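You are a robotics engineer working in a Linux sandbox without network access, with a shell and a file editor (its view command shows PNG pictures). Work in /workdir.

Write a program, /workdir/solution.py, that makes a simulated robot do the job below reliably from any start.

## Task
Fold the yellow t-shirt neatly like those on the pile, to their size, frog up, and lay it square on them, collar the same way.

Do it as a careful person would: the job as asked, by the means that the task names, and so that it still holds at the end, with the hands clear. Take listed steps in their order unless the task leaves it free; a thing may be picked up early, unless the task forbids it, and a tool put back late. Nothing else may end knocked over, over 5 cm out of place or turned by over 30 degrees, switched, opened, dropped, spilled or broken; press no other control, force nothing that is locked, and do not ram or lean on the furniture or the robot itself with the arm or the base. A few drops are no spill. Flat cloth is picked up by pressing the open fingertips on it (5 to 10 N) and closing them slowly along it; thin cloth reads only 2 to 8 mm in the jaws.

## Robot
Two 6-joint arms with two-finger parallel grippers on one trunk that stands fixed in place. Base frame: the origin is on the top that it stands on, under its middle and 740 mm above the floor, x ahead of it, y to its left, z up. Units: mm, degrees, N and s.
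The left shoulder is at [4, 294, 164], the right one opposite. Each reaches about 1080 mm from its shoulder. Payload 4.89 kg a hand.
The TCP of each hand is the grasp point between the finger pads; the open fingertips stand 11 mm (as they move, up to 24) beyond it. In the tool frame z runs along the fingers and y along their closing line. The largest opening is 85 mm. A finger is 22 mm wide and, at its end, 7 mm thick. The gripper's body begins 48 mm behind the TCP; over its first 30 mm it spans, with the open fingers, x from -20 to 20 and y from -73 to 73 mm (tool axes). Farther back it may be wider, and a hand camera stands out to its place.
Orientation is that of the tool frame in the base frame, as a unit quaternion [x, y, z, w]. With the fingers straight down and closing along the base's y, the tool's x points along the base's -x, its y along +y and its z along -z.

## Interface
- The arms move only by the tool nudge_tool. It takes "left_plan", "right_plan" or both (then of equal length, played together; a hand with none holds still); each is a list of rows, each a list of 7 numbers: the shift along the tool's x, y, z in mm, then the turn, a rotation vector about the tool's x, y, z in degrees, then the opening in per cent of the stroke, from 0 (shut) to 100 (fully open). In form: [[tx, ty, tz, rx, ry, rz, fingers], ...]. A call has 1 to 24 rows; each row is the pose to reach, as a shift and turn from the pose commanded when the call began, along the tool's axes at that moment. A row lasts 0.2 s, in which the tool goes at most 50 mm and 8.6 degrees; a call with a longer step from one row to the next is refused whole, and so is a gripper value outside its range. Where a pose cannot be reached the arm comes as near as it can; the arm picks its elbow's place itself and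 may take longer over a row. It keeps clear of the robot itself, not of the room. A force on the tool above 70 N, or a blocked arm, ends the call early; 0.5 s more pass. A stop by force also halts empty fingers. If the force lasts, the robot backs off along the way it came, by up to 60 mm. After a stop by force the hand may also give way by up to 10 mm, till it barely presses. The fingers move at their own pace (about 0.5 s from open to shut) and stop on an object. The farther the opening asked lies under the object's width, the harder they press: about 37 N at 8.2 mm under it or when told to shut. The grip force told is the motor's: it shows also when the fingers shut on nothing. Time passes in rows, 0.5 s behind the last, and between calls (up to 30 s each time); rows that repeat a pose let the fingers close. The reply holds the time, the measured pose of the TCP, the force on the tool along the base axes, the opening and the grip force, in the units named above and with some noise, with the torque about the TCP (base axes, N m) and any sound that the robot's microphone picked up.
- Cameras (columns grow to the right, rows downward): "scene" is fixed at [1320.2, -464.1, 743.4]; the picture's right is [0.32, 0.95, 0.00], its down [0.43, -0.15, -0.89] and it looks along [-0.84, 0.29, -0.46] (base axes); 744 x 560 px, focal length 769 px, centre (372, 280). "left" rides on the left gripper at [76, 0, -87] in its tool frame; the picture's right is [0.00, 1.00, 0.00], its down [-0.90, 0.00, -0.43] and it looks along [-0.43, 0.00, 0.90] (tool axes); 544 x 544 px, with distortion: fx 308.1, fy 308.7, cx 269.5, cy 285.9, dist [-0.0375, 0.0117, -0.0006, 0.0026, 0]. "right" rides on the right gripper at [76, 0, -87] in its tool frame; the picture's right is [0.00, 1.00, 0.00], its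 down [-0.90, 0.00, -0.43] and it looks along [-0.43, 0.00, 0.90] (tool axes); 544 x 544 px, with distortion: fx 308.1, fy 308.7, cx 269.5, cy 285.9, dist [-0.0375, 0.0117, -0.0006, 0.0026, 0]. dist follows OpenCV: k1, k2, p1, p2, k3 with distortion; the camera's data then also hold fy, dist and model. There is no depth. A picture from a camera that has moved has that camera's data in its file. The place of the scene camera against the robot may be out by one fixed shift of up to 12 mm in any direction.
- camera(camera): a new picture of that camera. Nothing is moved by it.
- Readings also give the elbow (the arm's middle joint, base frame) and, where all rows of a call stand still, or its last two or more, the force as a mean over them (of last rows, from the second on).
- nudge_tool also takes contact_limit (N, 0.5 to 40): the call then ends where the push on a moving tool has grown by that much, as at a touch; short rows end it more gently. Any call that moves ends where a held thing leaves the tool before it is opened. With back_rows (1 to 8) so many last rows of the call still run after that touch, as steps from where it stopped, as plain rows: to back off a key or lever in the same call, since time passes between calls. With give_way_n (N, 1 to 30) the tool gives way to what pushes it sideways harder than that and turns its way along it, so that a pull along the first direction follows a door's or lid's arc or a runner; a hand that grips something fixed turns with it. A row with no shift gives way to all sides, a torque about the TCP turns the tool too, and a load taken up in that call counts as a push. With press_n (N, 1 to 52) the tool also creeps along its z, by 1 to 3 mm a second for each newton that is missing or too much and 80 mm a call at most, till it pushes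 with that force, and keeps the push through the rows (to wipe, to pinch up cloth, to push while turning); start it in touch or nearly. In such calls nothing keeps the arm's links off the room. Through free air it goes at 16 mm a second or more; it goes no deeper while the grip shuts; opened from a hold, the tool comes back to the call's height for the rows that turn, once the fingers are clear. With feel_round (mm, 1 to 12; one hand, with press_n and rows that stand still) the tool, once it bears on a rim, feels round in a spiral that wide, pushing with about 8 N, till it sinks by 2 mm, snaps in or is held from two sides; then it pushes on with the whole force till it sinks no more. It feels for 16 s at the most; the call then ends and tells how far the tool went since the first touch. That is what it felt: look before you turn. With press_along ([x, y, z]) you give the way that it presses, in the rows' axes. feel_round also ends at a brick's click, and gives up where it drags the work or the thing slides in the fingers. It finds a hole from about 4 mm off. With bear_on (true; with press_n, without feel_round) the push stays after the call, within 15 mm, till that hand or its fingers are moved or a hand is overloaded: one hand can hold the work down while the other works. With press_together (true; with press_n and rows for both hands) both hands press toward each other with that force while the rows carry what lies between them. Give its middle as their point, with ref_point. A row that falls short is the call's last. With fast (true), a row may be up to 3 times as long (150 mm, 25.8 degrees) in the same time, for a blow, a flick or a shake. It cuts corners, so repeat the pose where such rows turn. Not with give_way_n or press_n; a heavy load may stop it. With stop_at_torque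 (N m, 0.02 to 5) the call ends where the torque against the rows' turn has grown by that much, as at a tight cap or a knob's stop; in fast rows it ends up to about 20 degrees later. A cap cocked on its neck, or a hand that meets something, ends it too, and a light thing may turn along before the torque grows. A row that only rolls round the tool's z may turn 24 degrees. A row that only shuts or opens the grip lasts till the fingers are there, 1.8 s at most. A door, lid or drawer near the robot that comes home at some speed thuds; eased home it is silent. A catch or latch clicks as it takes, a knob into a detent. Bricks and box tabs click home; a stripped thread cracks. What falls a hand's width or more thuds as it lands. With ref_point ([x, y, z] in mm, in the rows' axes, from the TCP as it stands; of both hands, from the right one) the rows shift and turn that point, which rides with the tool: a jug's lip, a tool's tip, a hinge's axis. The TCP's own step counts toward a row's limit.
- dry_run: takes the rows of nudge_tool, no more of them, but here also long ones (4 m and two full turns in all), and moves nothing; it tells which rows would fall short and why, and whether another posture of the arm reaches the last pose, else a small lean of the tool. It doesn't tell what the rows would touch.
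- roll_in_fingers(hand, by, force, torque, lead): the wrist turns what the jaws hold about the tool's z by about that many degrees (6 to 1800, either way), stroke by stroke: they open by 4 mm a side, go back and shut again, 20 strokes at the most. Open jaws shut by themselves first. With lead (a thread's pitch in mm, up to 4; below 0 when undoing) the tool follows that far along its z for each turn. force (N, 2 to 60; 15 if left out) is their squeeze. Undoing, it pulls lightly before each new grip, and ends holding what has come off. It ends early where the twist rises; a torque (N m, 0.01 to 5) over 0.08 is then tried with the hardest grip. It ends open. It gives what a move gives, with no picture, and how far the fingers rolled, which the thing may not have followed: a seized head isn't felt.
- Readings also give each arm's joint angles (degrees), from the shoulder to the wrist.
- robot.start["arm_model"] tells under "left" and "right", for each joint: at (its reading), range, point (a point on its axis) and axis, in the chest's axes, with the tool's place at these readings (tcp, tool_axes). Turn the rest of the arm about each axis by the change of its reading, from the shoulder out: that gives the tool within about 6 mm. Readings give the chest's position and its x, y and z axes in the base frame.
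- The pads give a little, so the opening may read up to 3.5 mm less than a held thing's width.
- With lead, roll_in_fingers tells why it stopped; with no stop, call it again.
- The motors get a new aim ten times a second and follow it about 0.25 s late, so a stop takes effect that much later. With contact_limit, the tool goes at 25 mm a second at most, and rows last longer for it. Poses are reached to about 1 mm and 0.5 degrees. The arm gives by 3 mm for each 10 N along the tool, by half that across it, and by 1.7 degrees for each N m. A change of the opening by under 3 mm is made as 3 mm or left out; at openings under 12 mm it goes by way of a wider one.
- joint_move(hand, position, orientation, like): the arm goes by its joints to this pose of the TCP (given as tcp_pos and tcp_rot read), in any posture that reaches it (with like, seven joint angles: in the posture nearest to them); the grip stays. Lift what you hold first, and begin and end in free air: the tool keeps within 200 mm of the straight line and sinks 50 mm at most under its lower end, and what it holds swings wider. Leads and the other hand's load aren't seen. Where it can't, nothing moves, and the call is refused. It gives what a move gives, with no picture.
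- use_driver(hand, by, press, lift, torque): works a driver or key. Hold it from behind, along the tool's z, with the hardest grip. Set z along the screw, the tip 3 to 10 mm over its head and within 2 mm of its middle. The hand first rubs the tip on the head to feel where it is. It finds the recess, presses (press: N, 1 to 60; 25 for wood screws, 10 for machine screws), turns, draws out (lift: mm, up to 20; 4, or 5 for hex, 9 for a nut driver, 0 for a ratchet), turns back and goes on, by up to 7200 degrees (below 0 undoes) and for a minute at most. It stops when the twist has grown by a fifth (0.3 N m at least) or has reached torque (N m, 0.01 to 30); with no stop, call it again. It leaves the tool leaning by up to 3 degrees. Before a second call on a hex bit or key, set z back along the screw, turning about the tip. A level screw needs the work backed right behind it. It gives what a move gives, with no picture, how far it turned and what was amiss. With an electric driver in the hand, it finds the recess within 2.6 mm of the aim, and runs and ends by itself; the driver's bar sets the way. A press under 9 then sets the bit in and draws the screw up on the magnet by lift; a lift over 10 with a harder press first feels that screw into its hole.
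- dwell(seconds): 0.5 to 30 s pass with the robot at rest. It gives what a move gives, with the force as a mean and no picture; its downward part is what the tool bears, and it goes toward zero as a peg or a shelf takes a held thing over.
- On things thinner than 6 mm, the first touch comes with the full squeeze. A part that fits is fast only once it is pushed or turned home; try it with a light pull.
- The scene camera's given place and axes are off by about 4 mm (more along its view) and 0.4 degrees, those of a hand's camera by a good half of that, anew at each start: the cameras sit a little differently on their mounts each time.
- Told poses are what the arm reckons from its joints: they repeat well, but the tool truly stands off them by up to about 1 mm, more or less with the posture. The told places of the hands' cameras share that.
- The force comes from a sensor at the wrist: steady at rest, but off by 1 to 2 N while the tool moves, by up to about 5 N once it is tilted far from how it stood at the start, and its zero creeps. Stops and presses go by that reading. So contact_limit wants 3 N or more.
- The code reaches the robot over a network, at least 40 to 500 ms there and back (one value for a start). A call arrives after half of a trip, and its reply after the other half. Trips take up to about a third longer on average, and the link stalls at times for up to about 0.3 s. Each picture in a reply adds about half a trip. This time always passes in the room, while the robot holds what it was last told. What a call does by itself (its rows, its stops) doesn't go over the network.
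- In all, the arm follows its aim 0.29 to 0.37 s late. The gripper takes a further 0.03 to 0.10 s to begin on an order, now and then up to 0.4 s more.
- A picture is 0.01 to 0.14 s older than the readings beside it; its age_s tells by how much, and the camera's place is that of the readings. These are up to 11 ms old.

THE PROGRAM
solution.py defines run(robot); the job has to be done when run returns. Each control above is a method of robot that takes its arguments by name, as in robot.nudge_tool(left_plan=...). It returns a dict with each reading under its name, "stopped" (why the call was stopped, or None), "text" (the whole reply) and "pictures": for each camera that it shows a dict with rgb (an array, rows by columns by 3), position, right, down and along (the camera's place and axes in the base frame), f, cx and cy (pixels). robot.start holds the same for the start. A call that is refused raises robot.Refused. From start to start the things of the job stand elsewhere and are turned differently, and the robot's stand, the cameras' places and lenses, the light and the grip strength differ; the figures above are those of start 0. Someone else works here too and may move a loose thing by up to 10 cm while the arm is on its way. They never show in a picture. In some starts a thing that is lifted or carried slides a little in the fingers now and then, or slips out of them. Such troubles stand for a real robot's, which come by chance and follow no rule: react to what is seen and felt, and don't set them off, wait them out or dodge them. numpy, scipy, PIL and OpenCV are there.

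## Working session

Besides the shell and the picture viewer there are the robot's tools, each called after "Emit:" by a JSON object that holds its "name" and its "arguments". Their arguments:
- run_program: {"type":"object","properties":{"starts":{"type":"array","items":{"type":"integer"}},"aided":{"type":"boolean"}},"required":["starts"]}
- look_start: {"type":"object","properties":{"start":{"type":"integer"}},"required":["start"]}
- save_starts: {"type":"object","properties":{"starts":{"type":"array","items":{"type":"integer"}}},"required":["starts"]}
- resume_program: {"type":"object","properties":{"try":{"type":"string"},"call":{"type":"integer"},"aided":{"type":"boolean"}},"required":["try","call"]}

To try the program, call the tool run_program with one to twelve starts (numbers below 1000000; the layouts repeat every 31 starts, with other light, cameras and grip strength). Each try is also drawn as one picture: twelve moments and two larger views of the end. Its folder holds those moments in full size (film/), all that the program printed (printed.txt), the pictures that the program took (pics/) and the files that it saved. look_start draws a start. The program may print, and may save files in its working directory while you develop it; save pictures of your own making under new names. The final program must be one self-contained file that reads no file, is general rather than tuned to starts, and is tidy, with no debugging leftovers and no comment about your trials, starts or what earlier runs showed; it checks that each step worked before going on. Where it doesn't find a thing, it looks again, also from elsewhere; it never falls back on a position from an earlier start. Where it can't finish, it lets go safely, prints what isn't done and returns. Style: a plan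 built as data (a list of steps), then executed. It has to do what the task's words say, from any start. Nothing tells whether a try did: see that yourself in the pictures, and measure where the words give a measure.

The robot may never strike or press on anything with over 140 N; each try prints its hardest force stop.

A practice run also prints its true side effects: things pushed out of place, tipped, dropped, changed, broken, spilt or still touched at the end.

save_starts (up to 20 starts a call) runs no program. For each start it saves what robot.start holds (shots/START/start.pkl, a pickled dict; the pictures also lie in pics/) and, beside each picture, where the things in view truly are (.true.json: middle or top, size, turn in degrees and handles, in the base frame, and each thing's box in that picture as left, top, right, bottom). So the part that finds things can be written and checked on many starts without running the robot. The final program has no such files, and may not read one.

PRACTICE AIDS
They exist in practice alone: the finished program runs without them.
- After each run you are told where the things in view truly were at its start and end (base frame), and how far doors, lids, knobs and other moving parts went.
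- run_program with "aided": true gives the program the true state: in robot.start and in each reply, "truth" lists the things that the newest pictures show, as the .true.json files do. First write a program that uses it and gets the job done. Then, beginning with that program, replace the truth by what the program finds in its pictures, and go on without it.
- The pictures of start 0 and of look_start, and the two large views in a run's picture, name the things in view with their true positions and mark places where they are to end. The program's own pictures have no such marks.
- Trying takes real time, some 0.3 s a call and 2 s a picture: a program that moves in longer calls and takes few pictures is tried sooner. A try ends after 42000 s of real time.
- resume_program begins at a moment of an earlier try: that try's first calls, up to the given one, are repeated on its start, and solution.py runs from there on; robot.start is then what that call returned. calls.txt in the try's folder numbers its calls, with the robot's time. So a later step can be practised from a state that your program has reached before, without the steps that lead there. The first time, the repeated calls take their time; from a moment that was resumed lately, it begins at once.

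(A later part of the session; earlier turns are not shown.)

```bash
cd /workdir && cat dev/vision.py
```

```text
# ---------------------------------------------------------------- vision

SHIRT_LENGTH, SHIRT_WIDTH = 428.0, 302.0
FOLDED_LENGTH, FOLDED_WIDTH = 214.0, 182.0
FROG_TO_MIDDLE, FROG_SLANT = (46.0, -3.0), 1.5
PILE_HEIGHT = 42.0
# half the outline of the spread shirt, up from the hem and out from the middle
SHIRT = np.array([[0, 151], [110, 151], [232, 152], [225, 180], [303, 243], [380, 132], [428, 52]], float)
PX = 2.0
ORIGIN = np.array([-20.0, -540.0])
GRID = ORIGIN + PX * np.stack(np.meshgrid(np.arange(410), np.arange(540), indexing="ij"), -1)


def sample(image, points, outside=0.0):
    return ndimage.map_coordinates(image.astype(float), np.moveaxis((points - ORIGIN) / PX, -1, 0),
                                   order=1, cval=outside)


def paint(polygon):
    mask = np.zeros(GRID.shape[:2], np.uint8)
    cv2.fillPoly(mask, [np.round((polygon - ORIGIN) / PX)[:, ::-1].astype(np.int32)], 1)
    return mask > 0


def grow(mask, mm):
    return cv2.distanceTransform((~mask).astype(np.uint8), cv2.DIST_L2, 5) <= mm / PX


def pieces(mask, least):
    """The connected parts of a mask that cover at least so many square millimetres, largest first."""
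    labels, _ = ndimage.label(mask)
    areas = np.bincount(labels.ravel())[1:] * PX ** 2
    return [labels == i + 1 for i in np.argsort(-areas) if areas[i] >= least]


class TopView:
    """A hand camera's picture laid out on a level plane, with the colours taken relative to the table's."""

    def __init__(self, picture, height):
        self.picture, self.eye, self.height = picture, np.array(picture["position"], float), height
        rgb, self.seen = self.pixels(GRID)
        middle = rgb[self.seen & (np.abs(GRID[..., 0] - 330) < 200) & (np.abs(GRID[..., 1]) < 480)]
        blueness = middle[:, 2] / middle.sum(1)
        self.colour = rgb / np.median(middle[blueness > np.percentile(blueness, 85) - 0.04], axis=0)
        red, green, blue = cv2.GaussianBlur(self.colour, (0, 0), 0.7).transpose(2, 0, 1)
        yellow = (blue < 0.7 * green) & (green > 0.76 * red) & (green - blue > 0.14)
        self.frog = self.seen & (green > 1.2 * red) & (green > 1.25 * blue) & (green > 0.3)
        self.water = self.seen & (green > 1.25 * red) & (blue > 1.2 * red) & (green > 0.4) & grow(yellow, 25)
        cloth = self.seen & (yellow | self.frog | self.water | grow(self.frog, 30) & (green > 1.2 * red)) & (GRID[..., 0] > 10) & (np.abs(GRID[..., 1]) < 530)
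        self.cloth = ndimage.binary_fill_holes(ndimage.binary_closing(ndimage.binary_opening(cloth), iterations=2))

    def pixels(self, points):
        """The colours at a grid of places on the plane, and which of them the picture shows."""
        camera = self.picture
        rays = np.dstack([points, np.full(points.shape[:2], self.height)]) - self.eye
        depth = np.maximum(rays @ camera["along"], 1.0)
        u, v = rays @ camera["right"] / depth, rays @ camera["down"] / depth
        k1, k2, p1, p2, k3 = camera.get("dist", np.zeros(5))
        r = np.minimum(u * u + v * v, 2)
        gain = 1 + r * (k1 + r * (k2 + r * k3))
        column = camera["f"] * (u * gain + 2 * p1 * u * v + p2 * (r + 2 * u * u)) + camera["cx"]
        row = camera.get("fy", camera["f"]) * (v * gain + p1 * (r + 2 * v * v) + 2 * p2 * u * v) + camera["cy"]
        image = np.asarray(camera["rgb"], np.float32)
        fingers = (v > 0.55) | (v > 0.125) & (np.abs(u) > 0.3) & (np.abs(u) < 0.3 + 1.6 * v)
        seen = (r < 2) & (row > 1) & (column > 1) & (column < image.shape[1] - 2) & ~fingers
        return cv2.remap(image, column.astype(np.float32), row.astype(np.float32), cv2.INTER_LINEAR) + 1, seen

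    def shifted(self, points, height):
        """Where points that stand at another height show in this view."""
        return self.eye[:2] + (points - self.eye[:2]) * (self.eye[2] - self.height) / (self.eye[2] - height)

    def shows_all_of(self, mask):
        return bool(self.seen[grow(mask, 5)].all())

    def add(self, other):
        """Fills in from another view what this one does not show."""
        for name in ("cloth", "frog", "water", "seen"):
            setattr(self, name, getattr(self, name) | getattr(other, name) & ~ndimage.binary_erosion(self.seen, iterations=3))

    def far_edge(self):
        """How far ahead the bare table reaches."""
        bare = self.seen & ~grow(self.cloth, 25) & (np.abs(GRID[..., 1]) < 440)
        shade = np.log(cv2.GaussianBlur(self.colour, (0, 0), 1.0) + 0.02)
        step = np.abs(shade[6:] - shade[:-6]).max(-1) > 0.13
        both = bare[6:] & bare[:-6]
        edge = ((step & both).sum(1) > 0.65 * both.sum(1)) & (both.sum(1) > 25) & (GRID[3:-3, 0, 0] > 420)
        return float(GRID[3:-3, 0, 0][edge][0]) + 5 if edge.any() else float(GRID[bare][:, 0].max())

    def shows_floor_beyond(self, edge):
        beyond = self.seen & (GRID[..., 0] > edge + 20) & (np.abs(GRID[..., 1]) < 300)
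        return beyond.any() and np.median(self.colour[beyond]) < 0.8


@dataclass
class Box:
    """A rectangle: its middle, the heading of its collar end, and its size along and across that."""
    middle: np.ndarray
    angle: float
    length: float
    width: float

    def point(self, along, aside=0.0):
        axis = direction(self.angle)
        return self.middle + np.multiply.outer(along, axis) + np.multiply.outer(aside, across(axis))

    def local(self, points):
        axis = direction(self.angle)
        return (points - self.middle) @ np.stack([axis, across(axis)], 1)

    def corners(self, margin=0.0):
        return self.point(np.array([1, 1, -1, -1]) * (self.length / 2 + margin),
                          np.array([1, -1, -1, 1]) * (self.width / 2 + margin))

    def distance(self, points):
        over = np.abs(self.local(points)) - [self.length / 2, self.width / 2]
        return np.linalg.norm(np.maximum(over, 0), axis=-1) + np.minimum(over.max(-1), 0)


def outline(mask):
    contours, _ = cv2.findContours(mask.astype(np.uint8), cv2.RETR_EXTERNAL, cv2.CHAIN_APPROX_NONE)
    return ORIGIN + PX * max(contours, key=len)[:, 0, ::-1]


def depth_map(mask):
    """How far each place lies inside a mask (mm; below zero outside)."""
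    return PX * (ndimage.distance_transform_edt(mask) - ndimage.distance_transform_edt(~mask))


def box_around(frog, angle):
    """The folded shirt with this heading whose frog lies at this place."""
    return Box(Box(frog, angle, 0.0, 0.0).point(*FROG_TO_MIDDLE), angle, FOLDED_LENGTH, FOLDED_WIDTH)


def find_prints(view):
    """For each whole frog on its water, the folded shirt that it would belong to, and how much of its rim shows there."""
    found = []
    for frog in pieces(ndimage.binary_opening(view.frog, iterations=2), 3500):
        waters = [water for water in pieces(view.water & grow(frog, 26), 1100) if (water & grow(frog, 6)).any()]
        if waters and view.shows_all_of(frog | waters[0]):
            middle = GRID[frog].mean(0)
            box = box_around(middle, heading(middle - GRID[waters[0]].mean(0)) - FROG_SLANT)
            corners = box.corners()
            rim = corners + np.linspace(0, 1, 12)[:, None, None] * (np.roll(corners, 1, 0) - corners)
            found.append((box, (np.abs(sample(depth_map(view.cloth), rim)) < 12).mean()))
    return found


def find_pile(picture):
    prints = [entry for entry in find_prints(TopView(picture, PILE_HEIGHT)) if entry[1] > 0.5]
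    return max(prints, key=lambda entry: entry[1])[0] if prints else None


def find_laid(view, pile):
    """The folded shirt that the one whole frog on the pile belongs to; its water may be hidden."""
    frogs = [frog for frog in pieces(ndimage.binary_opening(view.frog, iterations=2), 3500) if pile.distance(GRID[frog].mean(0)) < 0]
    if len(frogs) != 1 or frogs[0].sum() * PX ** 2 > 8000:
        return None
    prints = [box for box, _ in find_prints(view) if pile.distance(box.middle) < 0]
    return box_around(GRID[frogs[0]].mean(0), prints[0].angle if len(prints) == 1 else pile.angle)


def footing(inside, spots, closing):
    """How far inside the cloth both open fingers stand."""
    half = (OPENING + FINGER) / 2 * direction(closing).T
    return np.minimum(sample(inside, spots + half), sample(inside, spots - half))


def tip_grip(mask, tip):
    """The spot nearest to a tip of the cloth where both fingers find cloth, and the heading of their closing line."""
    points = GRID[mask]
    pointing = heading(tip - points[np.linalg.norm(points - tip, axis=1) < 60].mean(0))
    depth, shift, turn = (part.ravel() for part in np.meshgrid(np.arange(16, 60, 2), np.arange(-12, 13, 2), [90, 65, 115, 0]))
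    spots = tip - np.outer(depth, direction(pointing)) + np.outer(shift, direction(pointing + 90))
    lacking = np.maximum(4.5 - footing(depth_map(mask), spots, pointing + turn), 0)
    best = (np.hypot(depth, shift) + np.abs(turn - 90) / 8 + 10 * lacking).argmin()
    return spots[best], pointing + turn[best]


def first_footing(mask, outside, inward, least):
    """The first place on the way in from outside that lies at least so far inside the cloth."""
    places = outside + np.outer(np.arange(0, 200), inward)
    return places[np.minimum(sample(depth_map(mask), places), least).argmax()]


def stitching(view, edge):
    """How clearly a dark line runs along a piece of the outline, a hem's width inside it."""
    dips = []
    for part in np.array_split(edge[8:-8], 7):
        along = np.linalg.svd(part - part.mean(0))[2][0]
        along *= np.sign(along @ (part[-1] - part[0]))
        strip = part.mean(0) + np.arange(-18, 19)[:, None, None] * along + np.arange(0, 24)[:, None] * across(along)
        shade = np.log(view.pixels(strip)[0][..., :2].mean(axis=(0, 2)))
        dips.append((np.minimum(shade[:-8], shade[8:]) - shade[4:-4])[4:].max())
    return float(np.median(dips))


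def find_hem(view, mask):
    """The two ends of a straight, stitched edge of a hem's length; the cloth lies to the left of their line."""
    rim = outline(mask)
    count = len(rim)
    back, ahead = (np.roll(rim, k, 0) - rim for k in (10, -10))
    bend = wrap(np.degrees(np.arctan2(ahead[:, 1], ahead[:, 0]) - np.arctan2(-back[:, 1], -back[:, 0])))
    corners = np.flatnonzero((bend > 40) & (bend + np.arange(count) * 1e-6 == ndimage.maximum_filter1d(
        bend + np.arange(count) * 1e-6, 21, mode="wrap")))
    found = []
    for i, j in itertools.permutations(corners, 2):
        edge, chord = np.roll(rim, -i, 0)[:(j - i) % count + 1], rim[j] - rim[i]
        if 248 < np.linalg.norm(chord) < 330 and np.abs((edge - rim[i]) @ across(unit(chord))).max() < 22:
            found.append((stitching(view, edge), rim[i], rim[j]))
    found = sorted((entry for entry in found if entry[0] > 0.04), key=lambda entry: -entry[0])
    return found[0][1:] if found else None


def farthest_pair(mask):
    rim = outline(mask)
    i, j = np.unravel_index(np.linalg.norm(rim[:, None] - rim, axis=-1).argmax(), (len(rim), len(rim)))
    return rim[i], rim[j]


def sleeve_tips(mask, travel):
    """For a shirt that was laid down by a sleeve and a hem corner: the free sleeve, the held one, and that corner."""
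    rim = outline(mask)
    held = [rim[(rim @ (0.6 * travel + sign * across(travel))).argmax()] for sign in (1, -1)]
    scores = np.linalg.norm(rim - np.array(held)[:, None], axis=-1) - 1.5 * rim @ travel
    which, free = np.unravel_index(scores.argmax(), scores.shape)
    return rim[free], held[which], held[1 - which]


def roughness(view, box, along, aside):
    """How sharp the edges of light and shade are in a part of a box."""
    places = box.point(*np.meshgrid(np.arange(*along), np.arange(*aside)))
    shade = cv2.GaussianBlur(np.log(view.pixels(places)[0][..., :2].mean(-1)), (0, 0), 1.5)
    return float(np.percentile(np.hypot(*np.gradient(shade)), 96))


def shirt_points(body, points):
    """Places on a shirt's body, given as in SHIRT."""
    return body.point(*((points / [SHIRT_LENGTH, SHIRT_WIDTH] - [0.5, 0]) * [body.length, body.width]).T)


def find_body(mask):
    """The shirt's body where its hem and both sides show, and how far its shoulders are off their places."""
    rim, inside = outline(mask), depth_map(mask)
    steps = np.linspace(0, 1, 12)[:, None]
    lines = [a + steps * np.subtract(b, a) for a, b in (((0, 10), (0, 120)), ((30, 151), (190, 151)), ((385, 124), (422, 62)))]
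    hem, sides, shoulders = (np.r_[line, line * [1, -1]] for line in lines)

    def misfit(numbers, points):
        return sample(inside, shirt_points(Box(numbers[:2], *numbers[2:]), points), -30)

    guesses = []
    for angle in range(0, 360, 4):
        a, b = (rim[(rim @ direction(angle + turn)).argmax()] for turn in (135, -135))
        width, axis = np.linalg.norm(a - b), across(unit(b - a))
        if 230 < width < 330:
            guesses.append(np.r_[(a + b + axis * SHIRT_LENGTH) / 2, heading(axis), SHIRT_LENGTH, max(width, 280)])
    if not guesses:
        return None, np.inf
    probes = np.r_[hem, sides, shoulders]
    guess = min(guesses, key=lambda numbers: np.minimum(np.abs(misfit(numbers, probes)), 25).mean())
    fit = optimize.least_squares(lambda numbers: np.r_[misfit(numbers, probes), (numbers[3] - SHIRT_LENGTH) / 4],
                                 guess, loss="soft_l1", f_scale=3.0, max_nfev=40).x
    if np.abs(misfit(fit, np.r_[hem, sides])).mean() > 7 or fit[3] < 270 or not 265 < fit[4] < 335:
        return None, np.inf
    return Box(fit[:2], *fit[2:]), np.abs(misfit(fit, shoulders)).reshape(2, -1).mean(1).max()


def aimed_at_collar(body, mask):
    """A body turned about its hem so that its middle line runs between the two tips of the collar, if these show."""
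    rim = outline(mask)
    along, aside = body.local(rim).T
    left, right = (rim[np.where((sign * aside > 15) & (sign * aside < 90), along + 0.1 * sign * aside, 0).argmax()] for sign in (1, -1))
    if not 88 < np.linalg.norm(left - right) < 120:
        return body
    hem = body.point(-body.length / 2)
    axis = unit((left + right) / 2 - hem)
    return replace(body, middle=hem + axis * body.length / 2, angle=heading(axis))
```

```bash
cd /workdir && cat dev/handle.py
```

```text
# ---------------------------------------------------------------- handling cloth

PRESS = 7.0
RELEASE_LEAN = 58.0       # the hand leans this far to lay a turned-over edge down flat


@dataclass
class Grip:
    """One hand's part in a carry: where it pinches, the heading of its closing line, and where it goes from there.

    The yaws of the route count from the yaw of the pinch."""
    spot: np.ndarray
    closing: float
    route: list = ()
    top: float = 7.0
    opening: float = OPENING
    lean: tuple = (0.0, 0.0)

    def path(self, yaw):
        """Two waypoints down to the cloth, then the route."""
        down = [Way(at(self.spot, self.top + rise), yaw, self.opening, self.lean, 45.0, self.opening > 0) for rise in (60, 0)]
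        return down + [replace(way, yaw=way.yaw + yaw) for way in self.route]


def edge_grip(mask, outside, inward, least=4.5, tilt=5.0, opening=OPENING, top=5.0):
    """A grip across the edge that is met on the way in from outside, and the place of the cloth under its inner finger."""
    outer = first_footing(mask, outside, inward, least)
    inner = outer + inward * (opening + FINGER)
    return Grip((outer + inner) / 2, heading(inward), (), top, opening, -tilt * inward), inner


def assign(grips, idle, hands, space):
    """Picks the hands and yaws that suit these grips best; returns the arms' room, those hands and the paths of both."""
    options = []
    for order in itertools.permutations(hands, len(grips)):
        for yaws in itertools.product(*([wrap(grip.closing - 90), wrap(grip.closing + 90)] for grip in grips)):
            paths = {hand: grip.path(yaw) for hand, grip, yaw in zip(order, grips, yaws)}
            count = len(paths[order[0]])
            paths = {hand: paths.get(hand, [idle[hand]] * count) for hand in HANDS}
            poses, cost = choose_leans(refine(paths)[0], space)
            options.append((cost + 0.5 * max(np.abs(yaws)), poses, order, paths))
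    _, poses, order, paths = min(options, key=lambda option: option[0])
    return room_along(poses, space).min(), order, paths


def span_between(grips):
    """The length of cloth that is left between two pinches."""
    line = grips[0].spot - grips[1].spot
    return np.linalg.norm(line) - sum(grip.opening / 4 * abs(direction(grip.closing) @ unit(line)) for grip in grips)


def together(grips, route):
    """Two grips that keep the cloth between them taut while their middle follows a route."""
    angle, span = heading(grips[0].spot - grips[1].spot), span_between(grips)
    return [replace(grip, route=[replace(way, tip=way.tip + at(direction(angle + way.yaw), 0) * sign * span / 2) for way in route])
            for grip, sign in zip(grips, (1, -1))]


def hoisting(start, end, height, turn):
    """The route that lifts cloth at one place and hangs it up, turned, over another."""
    return [Way(at(start, 110), 0.0, 0.0)] + [
        Way(at(start + share * (end - start), 110 + (height - 110) * min(1.6 * share, 1)), share * turn, 0.0)
        for share in (0.3, 0.65, 1.0)]


def releasing(end, rest, travel, turn, lean):
    """The route that puts a pinch down at this height, opens it and draws the fingers out along the way it travelled."""
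    away = end + travel * (10 + 0.35 * lean)
    return [Way(at(end, rest), turn, 0.0, travel * lean), Way(at(end, rest), turn, 26.0, travel * lean),
            Way(at(away, rest + 20), turn, 26.0, travel * lean), Way(at(away, rest + 75), turn, 26.0, travel * lean * 0.6)]


def laying(start, end, travel, length, turn, drag):
    """The route that hangs cloth of this length up, lays it down so that it trails behind a place, and lets go."""
    first = end - travel * (length + drag)
    return hoisting(start, first, length + 25, turn) + [
        Way(at(first + travel * 45, length - 20), turn, 0.0),
        Way(at(end - travel * 55, 40), turn, 0.0)] + releasing(end, 5.0, travel, turn, 0.0)


def folding(grip, end, rest):
    """The route that folds a pinched spot over to a place and lets it go at this height."""
    radius, inward = np.linalg.norm(end - grip.spot) / 2, unit(end - grip.spot)
    route = [Way(at(grip.spot + inward * radius * far, radius * high + rest * far / 2 + 4), 0.0, 0.0,
                 inward * RELEASE_LEAN * part + np.multiply(grip.lean, 1 - part))
             for far, high, part in ((0.3, 0.7, 0.25), (1.0, 0.85, 0.6), (1.7, 0.5, 0.9))]
    return route + releasing(end, rest, inward, 0.0, RELEASE_LEAN)


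def sweeping(start, end, height):
    """The route that brushes down what stands up between two places, with the fingers trailing."""
    lean = 0.6 * RELEASE_LEAN * unit(end - start)
    return [Way(at(place, height + rise), 0.0, 26.0, lean, speed=speed)
            for place, rise, speed in ((start, 50, ROW_MM), (start, 0, ROW_MM), (end, 0, 30), (end, 65, ROW_MM))]


def turning_over(start, inward, length, flap, foot, travel):
    """The route that hangs a folded shirt up by its open end, stands its fold on the pile and lays it down from there.

    The opened fingers then go on low, and the trailing one unrolls the flap that they held."""
    turn = wrap(heading(travel) - heading(inward))
    lifted, hung = start + inward * length * 0.8, length + PILE_HEIGHT
    route = [Way(at(start + inward * 15, 45), 0.0, 0.0, speed=25),
             Way(at(start + inward * 55, length * 0.75), 0.0, 0.0, speed=30),
             Way(at(lifted, hung + 35), 0.0, 0.0, speed=30),
             Way(at((lifted + foot) / 2, hung + 45), turn / 2, 0.0, speed=32),
             Way(at(foot - travel * 10, hung + 35), turn, 0.0, speed=22),
             Way(at(foot, hung + 2), turn, 0.0, speed=15)]
    down = [(0.35 * length, 0.8 * length + 4, 0, 25), (0.75 * length, 0.42 * length + 9, 0, 25), (length, 15, 0, 20),
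            (length + 10, 15, 34, 20), (length + flap + 40, 12, 34, 17), (length + flap + 44, 80, 34, 30)]
    return route + [Way(at(foot + travel * far, PILE_HEIGHT + high), turn, opening, speed=speed) for far, high, opening, speed in down]


def stroking(start, end, height, closing):
    """The grip that strokes from one place to another with the shut fingers."""
    return Grip(start, closing, [Way(at(end, height), 0.0, 0.0, speed=12), Way(at(end, height + 70), 0.0, 0.0, speed=25)], height, 0.0)
```

```bash
cd /workdir && cat dev/job.py
```

```text
# ---------------------------------------------------------------- the job

def note(*text):
    pass


STATION = 60.0        # the laid shirt is measured and drawn this far ahead of its middle and behind it
DRAG_LAG = 6.0        # a fingertip slides this far before the shirt follows it
IDLE = {hand: Way(np.array([400.0, 420 * SIDE[hand], 260.0]), 0.0, STROKE, slack=30) for hand in HANDS}


def eye_over(xy, height, tilt=12.0):
    """The hand's pose that puts its camera over a place."""
    return Way(at(xy, height) - tool_axes(0.0, (tilt, 0.0))[0] @ [76, 0, -87 - TIP], 0.0, STROKE, (tilt, 0.0), slack=15)


class Job:
    def __init__(self, robot):
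        self.arms = Arms(robot)
        self.pile = self.view = self.shirt = self.body = self.top_view = self.travel = None
        self.edge = 550.0
        self.side = 1.0
        self.moves = []
        self.weak_pinches = self.strokes = 0
        self.laid = False

    # ---- looking

    @property
    def near(self):
        """The hand on the free side of the table."""
        return HANDS[int(self.side > 0)]

    @property
    def far(self):
        """The hand on the pile's side."""
        return HANDS[int(self.side < 0)]

    def parking(self):
        x, y = self.pile.middle
        return {self.near: eye_over((440, -150 * self.side), 665),
                self.far: eye_over((np.clip(x + 20, 290, 440), self.side * np.clip(abs(y), 270, 320)), 520)}

    def survey(self):
        for x, y in ((400, 240), (300, 260), (470, 180)):
            self.arms.travel({hand: [eye_over((x, y * SIDE[hand]), 560)] for hand in HANDS})
            pictures = [self.arms.picture(hand) for hand in HANDS]
            piles = [pile for pile in map(find_pile, pictures) if pile]
            if piles:
                self.pile = piles[0]
                self.side = np.sign(self.pile.middle[1])
                views = [TopView(picture, 4.0) for picture in pictures]
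                self.edge = min(view.far_edge() for view in views)
                if not any(view.shows_floor_beyond(self.edge) for view in views):
                    self.arms.space.front = self.edge + 85
                self.arms.space.side[self.near] += 70
                note("pile", self.pile, "edge", self.edge, self.arms.space)
                return

    def knows_pile(self):
        return self.pile is not None

    def off_pile(self, view):
        """The largest piece of cloth beside the pile."""
        corners = self.pile.corners(10)
        shape = np.concatenate([view.shifted(corners, z) for z in (0, PILE_HEIGHT + 25 * self.laid)])
        beside = view.cloth & ~paint(cv2.convexHull(shape.astype(np.float32))[:, 0])
        return next(iter(pieces(ndimage.binary_opening(beside, iterations=2), 4000)), None)

    def look(self):
        if self.pile is None:
            return
        poses = self.parking()
        self.arms.travel({hand: [pose] for hand, pose in poses.items()})
        picture = self.arms.picture(self.far)
        if self.laid:
            self.top_view = TopView(picture, PILE_HEIGHT + 16)
            self.follow_pile()
        else:
            self.pile = find_pile(picture) or self.pile
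        self.view = TopView(self.arms.picture(self.near), 4.0)
        for last in (False, False, True):
            self.shirt = self.off_pile(self.view)
            if last or (self.laid if self.shirt is None else self.view.shows_all_of(self.shirt)):
                break
            x, y = (250, 0) if self.shirt is None else GRID[grow(self.shirt, 5) & ~self.view.seen].mean(0)
            eye = np.clip(x + 60, 280, 620), -self.side * np.clip(-self.side * y, 0, 300)
            self.arms.travel({self.near: [eye_over(eye, 480)], self.far: [poses[self.far]]})
            self.view.add(TopView(self.arms.picture(self.near), 4.0))
        if self.shirt is None and not self.laid:
            raise Setback("the shirt is not in sight")

    def follow_pile(self):
        """Moves the pile's box along where its covered fold end shows that it has slid."""
        along, aside = self.pile.local(self.top_rim()).T
        slid = along[np.abs(aside) < 60].min() + FOLDED_LENGTH / 2 - 4
        note("slid %.0f" % slid)
        if slid > 3:
            self.pile = replace(self.pile, middle=self.pile.point(slid))

    def beside_pile(self):
        return self.shirt is not None and self.shirt.sum() * PX ** 2 > 15000

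    def face_up(self):
        return (self.view.frog & self.shirt).sum() * PX ** 2 > 150

    def rim(self):
        """The shirt's outline, along and across its body."""
        return self.body.local(outline(self.shirt)).T

    # ---- room on the table

    def place_for(self, half, angle, spread, x_wanted):
        """The pose near this heading in which a shape lies best on the free table.

        The shape is given by half its outline: along, across, and how far each point must stay from the table's far edge."""
        along, aside, margin = np.r_[half, np.multiply(half, [1, -1, 1])].T
        options = []
        middles = np.stack(np.meshgrid(np.arange(250, 500, 5), -self.side * np.arange(0, 320, 10)), -1).reshape(-1, 1, 2)
        for turn in np.arange(-spread, spread + 1, 5):
            points = middles + Box(np.zeros(2), angle + turn, 0, 0).point(along, aside)
            x, y = points[..., 0], np.abs(points[..., 1])
            over = [33 - self.pile.distance(points), 2 * (x + margin - self.edge), (y - 420) / 2,
                    (200 - np.hypot(x - 60, y - 420)) / 2, (150 - np.hypot(x, y)) / 2]
            cost = sum(np.maximum(part, 0).max(1) ** 2 for part in over) + 0.5 * turn ** 2
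            cost += 0.01 * middles[:, 0, 1] ** 2 + 0.03 * (middles[:, 0, 0] - x_wanted) ** 2
            options.append((cost.min(), middles[cost.argmin(), 0].astype(float), angle + turn))
        _, middle, angle = min(options, key=lambda option: option[0])
        note("place", middle, angle)
        return middle, direction(angle)

    def folding_heading(self):
        """The collar's heading for folding: away from that of the pile, since the shirt is turned over onto it."""
        return 0.0 if abs(wrap(self.pile.angle)) > 90 else 180.0

    def places(self, axis, fingers=(0.0, 0.0), turn_over=False):
        """Places for the spread shirt that the hands can turn it to from this axis, those nearest to the folding heading first.

        The fingers need room, too, where they let it go. Yields the shirt's middle, the direction of its collar and the hands' turn."""
        shape = np.c_[np.r_[SHIRT - [SHIRT_LENGTH / 2, 0], [fingers]], [20, 20, 20, -60, -60, 15, -3, -60]]
        collars = [(self.folding_heading(), 25), (90 * self.side, 15), (-90 * self.side, 15), (self.folding_heading() + 180, 25)]
        for collar, spread in collars[:3 + turn_over]:
            middle, toward = self.place_for(shape, collar, spread, 410)
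            turn = wrap(heading(toward) - heading(axis) + 180 * turn_over)
            if abs(turn) < 135:
                yield middle, toward, turn

    # ---- carrying

    def reach_for(self, choices, hands=HANDS):
        """Goes to the first of these sets of grips that the arms have room for; returns its hands and the routes from there."""
        tried = []
        for grips in choices:
            tried.append(assign(grips, IDLE, hands, self.arms.space))
            if tried[-1][0] > -3:
                break
        room, hands, paths = max(tried, key=lambda option: option[0], default=(-np.inf, (), {}))
        note("take %d room %.0f" % (len(tried), room), {h: (paths[h][1].tip[:2], round(paths[h][1].yaw)) for h in hands})
        if room < -15:
            raise Setback("the arms cannot reach a carry")
        self.arms.travel({hand: path[:2] for hand, path in paths.items()})
        return hands, {hand: path[2:] for hand, path in paths.items()}

    def check_hold(self, hands):
        if not all(self.arms.holds(hand) for hand in hands):
            raise Setback("a pinch came up empty")

    def take(self, choices, hands=HANDS, force=PRESS):
        """Reaches for a set of grips and pinches the cloth there; returns the routes."""
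        hands, routes = self.reach_for(choices, hands)
        self.arms.pinch(hands, force)
        self.check_hold(hands)
        return routes

    def let_go(self):
        """Brings what the hands may hold down over the table, opens them and raises them."""
        ways = {hand: self.arms.here(hand) for hand in HANDS}
        carrying = [hand for hand, way in ways.items() if way.opening < 10 and way.tip[2] > 90]
        back = max([0.0] + [ways[hand].tip[0] - (self.edge - 150) for hand in carrying])
        paths = {}
        for hand, way in ways.items():
            over = way
            if hand in carrying:
                over = replace(way, tip=way.tip - [back, 0, 0], slack=45)
                way = replace(over, tip=at(over.tip, 90))
            opened = replace(way, opening=max(way.opening, 50))
            paths[hand] = [over, way, opened, replace(opened, tip=at(way.tip, max(way.tip[2], 150)), lean=(0.0, 0.0), slack=45)]
        self.arms.send(self.arms.plan(paths)[0])

    # ---- spreading

    def on_table(self):
        """The part of the shirt that the fingers can be pressed on."""
        return self.shirt & (GRID[..., 0] < self.edge - 4)

    def grips_at(self, tips):
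        return [Grip(*tip_grip(self.on_table(), tip)) for tip in tips]

    def lay_by_one(self, grip):
        """Hangs the shirt from one pinch and lays it out long."""
        middle, travel = self.place_for([[-270, 70, 20], [-170, 135, 20], [0, 110, 20], [200, 0, 30]], -90 * self.side, 30, 400)
        turn = np.clip(wrap(heading(travel) - grip.closing + 90, 180), -45, 45)
        route = laying(grip.spot, middle + 200 * travel, travel, 460, turn, -10)
        route = self.take([[replace(grip, route=route)]], [self.near])
        self.laid = False
        self.arms.move(route)

    def lay_by_two(self, tips, choices, length, widest=0.0):
        """Hangs the shirt between two of its tips, draws it taut and lays it down; a choice is (end, travel, turn)."""
        grips = self.grips_at(tips)
        routes = self.take(together(grips, laying((grips[0].spot + grips[1].spot) / 2, end, travel, length, turn, 40))
                           for end, travel, turn in choices)
        self.travel = unit((routes["left"][-1].tip - routes["left"][3].tip)[:2])
        line = routes["left"][3].tip - routes["right"][3].tip
        span, outward = np.linalg.norm(line), unit(line)
        if widest > span + 12:
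            taut = {hand: replace(route[3], tip=route[3].tip + SIDE[hand] * outward * (widest - span) / 2)
                    for hand, route in routes.items()}
            self.arms.move({hand: route[:4] + [taut[hand]] for hand, route in routes.items()}, upto=4)
            self.check_hold(HANDS)
            self.arms.move({hand: [replace(way, lean=self.arms.pose[hand].lean, slack=9, speed=5)]
                            for hand, way in taut.items()}, contact_limit=3.5)
            gained = np.linalg.norm(self.arms.pose["left"].tip - self.arms.pose["right"].tip) - 4 - span
            note("span", span, "gained", gained)
            routes = {hand: [replace(way, tip=way.tip + SIDE[hand] * outward * gained / 2) for way in route[4:]]
                      for hand, route in routes.items()}
        self.arms.move(routes)

    def lay_by_ends(self, tips):
        """Lays the shirt out by the two ends of its length, which opens it."""
        middle, travel = self.place_for([[165, 220, 40], [60, 200, 30], [0, 145, 30], [-80, 145, 30], [-165, 145, 30]], 0.0, 20, 430)
        turn = wrap(heading(across(travel)) - heading(tips[0] - tips[1]), 180)
        turns = [turn, wrap(turn + 180)][:1 + (abs(turn) > 50)]
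        self.lay_by_two(tips, [(middle + 165 * travel, travel, turn) for turn in turns], 335, 430)

    def lay_by_top(self, tips, hem, length, widest=0.0):
        """Lays the shirt face down by two upper tips that lie so far above its hem, which lets the hem fall straight."""
        axis = across(unit(tips[0] - tips[1]))
        fingers = length - 165, max(widest, np.linalg.norm(tips[0] - tips[1])) / 2 + 10
        places = self.places(axis * np.sign(axis @ (tips[0] - hem)), fingers, self.face_up())
        self.lay_by_two(tips, ((middle + (length - 200) * toward, toward, turn) for middle, toward, turn in places), length + 30, widest)

    def lay_by_sleeves(self, tips):
        self.lay_by_top(tips[:2], tips[2], 305, 430)

    def lay_by_shoulders(self, body):
        rim = outline(self.on_table())
        along, aside = body.local(rim).T
        tips = [rim[(along + 0.55 * sign * aside - 400 * (sign * aside < 110)).argmax()] for sign in (-1, 1)]
        self.lay_by_top(tips, body.middle, body.local(np.mean(tips, 0))[0] + body.length / 2 - 14)

    def lay_by_hem(self, hem):
        """Lays the shirt out by its hem, which lets the shoulders and sleeves fall straight."""
        places = self.places(across(unit(hem[1] - hem[0])))
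        self.lay_by_two(hem, ((middle - 208 * toward, -toward, turn) for middle, toward, turn in places), 425, 255)

    def next_move(self):
        """The move that brings the shirt, as it lies now, nearest to lying flat, and what to take it by."""
        if self.laid and not self.beside_pile():
            return "one", self.lay_by_one, Grip(self.pile.middle - [0, 40 * self.side], 45.0 * self.side, top=PILE_HEIGHT + 25)
        rim, ends = outline(self.on_table()), farthest_pair(self.on_table())
        if self.laid:
            return "one", self.lay_by_one, Grip(*tip_grip(self.on_table(), rim[self.pile.distance(rim).argmax()]), top=10)
        if 0 < len(self.moves) < 9:
            last, twice = self.moves[-1], self.moves[-2:] == self.moves[-1:] * 2
            body, off = find_body(self.shirt)
            hem = find_hem(self.view, self.shirt)
            note("body", body, "off %.0f" % off, "hem", hem, "ends", ends, "face up", self.face_up())
            if body and body.length > 370 and off < 20:
                if last in ("hem", "turn") and (twice or self.face_up() or body.width < 297):
                    return "shoulders", self.lay_by_shoulders, body
                hem = [rim[(rim @ direction(body.angle + turn)).argmax()] for turn in (135, -135)]
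            if last == "shoulders" and not hem:
                hem = [rim[(rim @ direction(heading(self.travel) + turn)).argmax()] for turn in (135, -135)]
                hem = hem if 240 < np.linalg.norm(hem[0] - hem[1]) < 330 else None
            if hem and not (twice and last in ("hem", "turn")):
                near_enough = abs(wrap(heading(hem[1] - hem[0]) + 90 - self.folding_heading())) < 135
                return "hem" if near_enough else "turn", self.lay_by_hem, hem
            if last == "ends" or last == "sleeves" and not twice:
                return "sleeves", self.lay_by_sleeves, sleeve_tips(self.on_table(), self.travel)
            if last not in ("sleeves", "dropped") and np.linalg.norm(ends[0] - ends[1]) > 320:
                return "ends", self.lay_by_ends, ends
        tip = rim[np.linalg.norm(rim - GRID[self.shirt].mean(0), axis=1).argmax()]
        return "one", self.lay_by_one, Grip(*tip_grip(self.on_table(), tip), top=10)

    def spread(self):
        name, move, hold = self.next_move()
        note("MOVE", name)
        self.moves = [] if name == "one" else self.moves
        self.moves.append("dropped")
        move(hold)
        self.moves[-1] = name

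    def lies_flat(self):
        if self.laid or self.moves[-1] not in ("hem", "turn") or self.face_up():
            return False
        body, off = find_body(self.shirt)
        if body is None or abs(wrap(body.angle - self.folding_heading())) > 45:
            return False
        self.body = aimed_at_collar(body, self.shirt)
        aside = self.rim()[1]
        farthest = body.point(np.array([-1, -1, 1, 1]) * (body.length / 2 - 18), np.array([140, -140, 70, -70]))[:, 0].max()
        note("flat?", body, "off %.1f" % off, "sleeves", aside.min(), aside.max())
        return body.length > 421 and body.width > 297 and off < 12 and min(aside.max(), -aside.min()) > 168 and farthest < self.edge - 3

    # ---- folding

    def edge_fold(self, outside, inward, crease, loss, rest, sweep=False, **pinch):
        """The grip that takes an edge, met on the way in from outside, and turns it over a crease."""
        grip, held = edge_grip(self.shirt, outside, inward, **pinch)
        depth = (crease - held) @ inward
        end = held + inward * (2 * depth - loss)
        brush = sweeping(held + inward * (depth + 8), end + inward * 40, rest + 8) if sweep else []
        return replace(grip, route=folding(grip, end, rest) + brush)

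    def overhang(self, sign):
        """How far the shirt stands out beyond the line of this side's fold, from the hem to the shoulder."""
        along, aside = self.rim()
        stations = np.arange(along.min() + 20, along.max() - 35, 20)
        return np.array([np.max(sign * aside[np.abs(along - a) < 11], initial=0) for a in stations]) - FOLDED_WIDTH / 2

    def in_place(self):
        """Whether the middle of the body still lies where it was spread."""
        along, aside = self.rim()
        ends = along[np.abs(aside) < 70]
        return len(ends) > 0 and max(abs(ends.min() + self.body.length / 2), abs(ends.max() - self.body.length / 2)) < 18

    def fold_side(self, sign):
        self.moves = []
        body, half = self.body, FOLDED_WIDTH / 2
        inward = -sign * across(direction(body.angle))
        along, aside = self.rim()
        aside = sign * aside
        grips = []
        if aside[along < -130].max() > half + 25:
            hem = along[(aside > half) & (aside < half + 50)].min()
            grips.append(self.edge_fold(body.point(hem + 30, sign * 200), inward, body.point(0.0, sign * (half - 11)), 0.0, 6.0, True))
        cuff = np.where(along > 20, aside + 0.4 * along, 0).argmax()
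        if aside[along > 20].max() > half + 25:
            sleeve = min(along[cuff], body.length / 2 - (105 if aside[cuff] > 205 else 122))
            grips.append(self.edge_fold(body.point(sleeve, sign * 280), inward, body.point(0.0, sign * (half - 2)), 0.0,
                                        6.0 + 6 * (sign < 0), True, least=6.0))
        if not grips:
            raise Setback("the side does not lie straight")
        self.arms.move(self.take([grips] + [[grip] for grip in grips[::-1]]))

    def side_folded(self, sign):
        overhang = self.overhang(sign)
        note("profile", sign, overhang.round())
        return self.in_place() and overhang.max() < 28 and overhang.min() > -24

    def sides(self, first, last):
        """Where the shirt's two sides run, across the body, between two places along it."""
        along, aside = self.rim()
        within = (along > first) & (along < last)
        return np.median(aside[within & (aside > 30)]), np.median(aside[within & (aside < -30)])

    def fold_half(self):
        body, along = self.body, self.rim()[0]
        sides = self.sides(along.min() + 15, along.min() + 55)
        crease = body.point(along.max() - FOLDED_LENGTH - 12)
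        note("hem sides", sides)
        self.arms.move(self.take(
            [self.edge_fold(body.point(along.min() - 20, side - sign * inset), direction(body.angle), crease, 20.0, 16.0,
                            least=least, top=8.0) for side, sign in zip(sides, (1, -1))]
            for least, inset in ((6.0, 20), (6.0, 28), (12.0, 14), (18.0, 20), (28.0, 20), (28.0, 30))))

    def packet_ends(self):
        """Where the fold and the collar of the halved shirt lie along the body."""
        along, aside = self.rim()
        return np.median(along[along < along.min() + 18]), along.max()

    def halved(self):
        fold, neck = self.packet_ends()
        overhang = np.r_[self.overhang(1), self.overhang(-1)]
        note("halved", fold, neck, overhang.round())
        return 222 < neck - fold < 266 and overhang.max() < 35 and overhang.min() > -30

    # ---- onto the pile

    def lay_on_pile(self):
        body, inward = self.body, -direction(self.body.angle)
        fold, neck = self.packet_ends()
        middle = np.mean(self.sides(fold + 25, neck - 45))
        opening = min(np.clip(2 * (neck - fold) - body.length + 14, 56, 74) + 9 * self.weak_pinches, 82)
        grips, held = zip(*(edge_grip(self.shirt, body.point(neck + 20, middle + sign * 66), inward, 6.0, 6.0, opening, 6.0)
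                            for sign in (1, -1)))
        length, flap = body.local(np.mean(held, 0))[0] - fold + opening / 4 - 12, 0.75 * opening + 15
        note("packet", fold, neck, middle, length, opening)
        routes = self.take((together(grips, turning_over((grips[0].spot + grips[1].spot) / 2, inward, length, flap - short,
                                                         self.pile.point(118 - (neck - fold) + ahead), direction(self.pile.angle)))
                            for ahead, short in ((4, 0), (11, 0), (4, 18), (18, 18))), force=10.0)
        if min(map(self.arms.width, HANDS)) < 4.5 - self.weak_pinches:
            self.weak_pinches += 1
            raise Setback("a pinch missed some of the layers")
        self.laid, self.weak_pinches, self.strokes = True, 0, 0
        self.arms.move(routes)

    def top_rim(self):
        """The outline of the pile and what lies on it."""
        return outline(min(pieces(self.top_view.cloth, 20000), key=lambda piece: np.linalg.norm(GRID[piece].mean(0) - self.pile.middle)))

    def laid_print(self):
        """The folded shirt that the frog on top of the pile belongs to."""
        return find_laid(self.top_view, self.pile)

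    def curled(self):
        """Whether the collar end stands up or lies turned back."""
        scores = [roughness(self.top_view, self.laid_print(), (27, 56), aside) for aside in ((-72, 0), (0, 72))]
        note("rough %.3f %.3f" % tuple(scores))
        return max(scores) > 0.068

    def offsets(self):
        """How far the laid shirt lies ahead of its place, and to the left of it at its collar end and at its fold."""
        along, aside = self.pile.local(self.top_rim()).T
        offsets = [self.pile.local(self.laid_print().middle)[0] - 2]
        for station in (STATION, -STATION):
            near = aside[np.abs(along - station) < 20]
            lopsided, spare = near.max() + near.min(), max(np.ptp(near) - FOLDED_WIDTH + 2, 0)
            offsets.append(np.clip(1.5 * lopsided, -spare, spare))
        note("offsets", np.round(offsets))
        return offsets

    def on_pile(self, margin=70.0):
        """Whether the shirt lies frog up on the pile, collar the same way, with all of it within a margin of the edges."""
        laid = self.laid and not self.beside_pile() and self.laid_print()
        if not laid:
            return False
        shift, turn = self.pile.local(laid.middle), wrap(laid.angle - self.pile.angle)
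        beyond = self.pile.distance(self.top_rim()).max()
        note("on pile", shift, turn, beyond)
        return max(np.abs(shift).max(), beyond) < margin and abs(turn) < 4 + 0.4 * margin

    def lies_neat(self):
        """Whether the shirt lies flat and square on the pile; the more strokes it has had, the less exactly it need lie."""
        play = min(9 + 2 * self.strokes, 19)
        return self.on_pile(24.0) and not self.curled() and np.abs(self.offsets()).max() < play

    def stroke(self, lines, height):
        """Strokes from place to place on the pile, with both hands at once where they have room."""
        strokes = [stroking(self.pile.point(*start), self.pile.point(*end), PILE_HEIGHT + height, self.pile.angle) for start, end in lines]
        note("stroke", np.round(lines).tolist(), height)
        at_once = assign(strokes, IDLE, HANDS, self.arms.space)[0] > 5
        for group in [strokes] if at_once else [[stroke] for stroke in strokes]:
            self.arms.move(self.reach_for([group])[1])

    def drag(self, ahead, front, back, height):
        """Draws the shirt back from these offsets with two fingertips, at the end that has to lead."""
        at_collar = abs(front) - 2 * ahead > abs(back)
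        station, left = (STATION, front) if at_collar else (-STATION, back)
        lines = []
        for aside in (55.0, -55.0):
            place = np.array([station - 5, aside])
            offset = np.array([ahead - aside * (front - back) / (2 * STATION), left])
            lines.append((place + offset, place - DRAG_LAG * unit(offset) * (np.linalg.norm(offset) > 6)))
        self.stroke(lines, height - 3 * at_collar)

    def smooth(self):
        """Strokes the collar end flat if it is curled, or else draws the shirt square onto the pile."""
        ahead, front, back = self.offsets()
        height = max(14 - 1.5 * self.strokes, 10)
        self.strokes += 1
        if self.curled():
            self.stroke([((ahead + 55, front + aside), (ahead + 122, front + aside)) for aside in (60, -60)], height - 2)
        else:
            self.drag(ahead, front, back, height)
```

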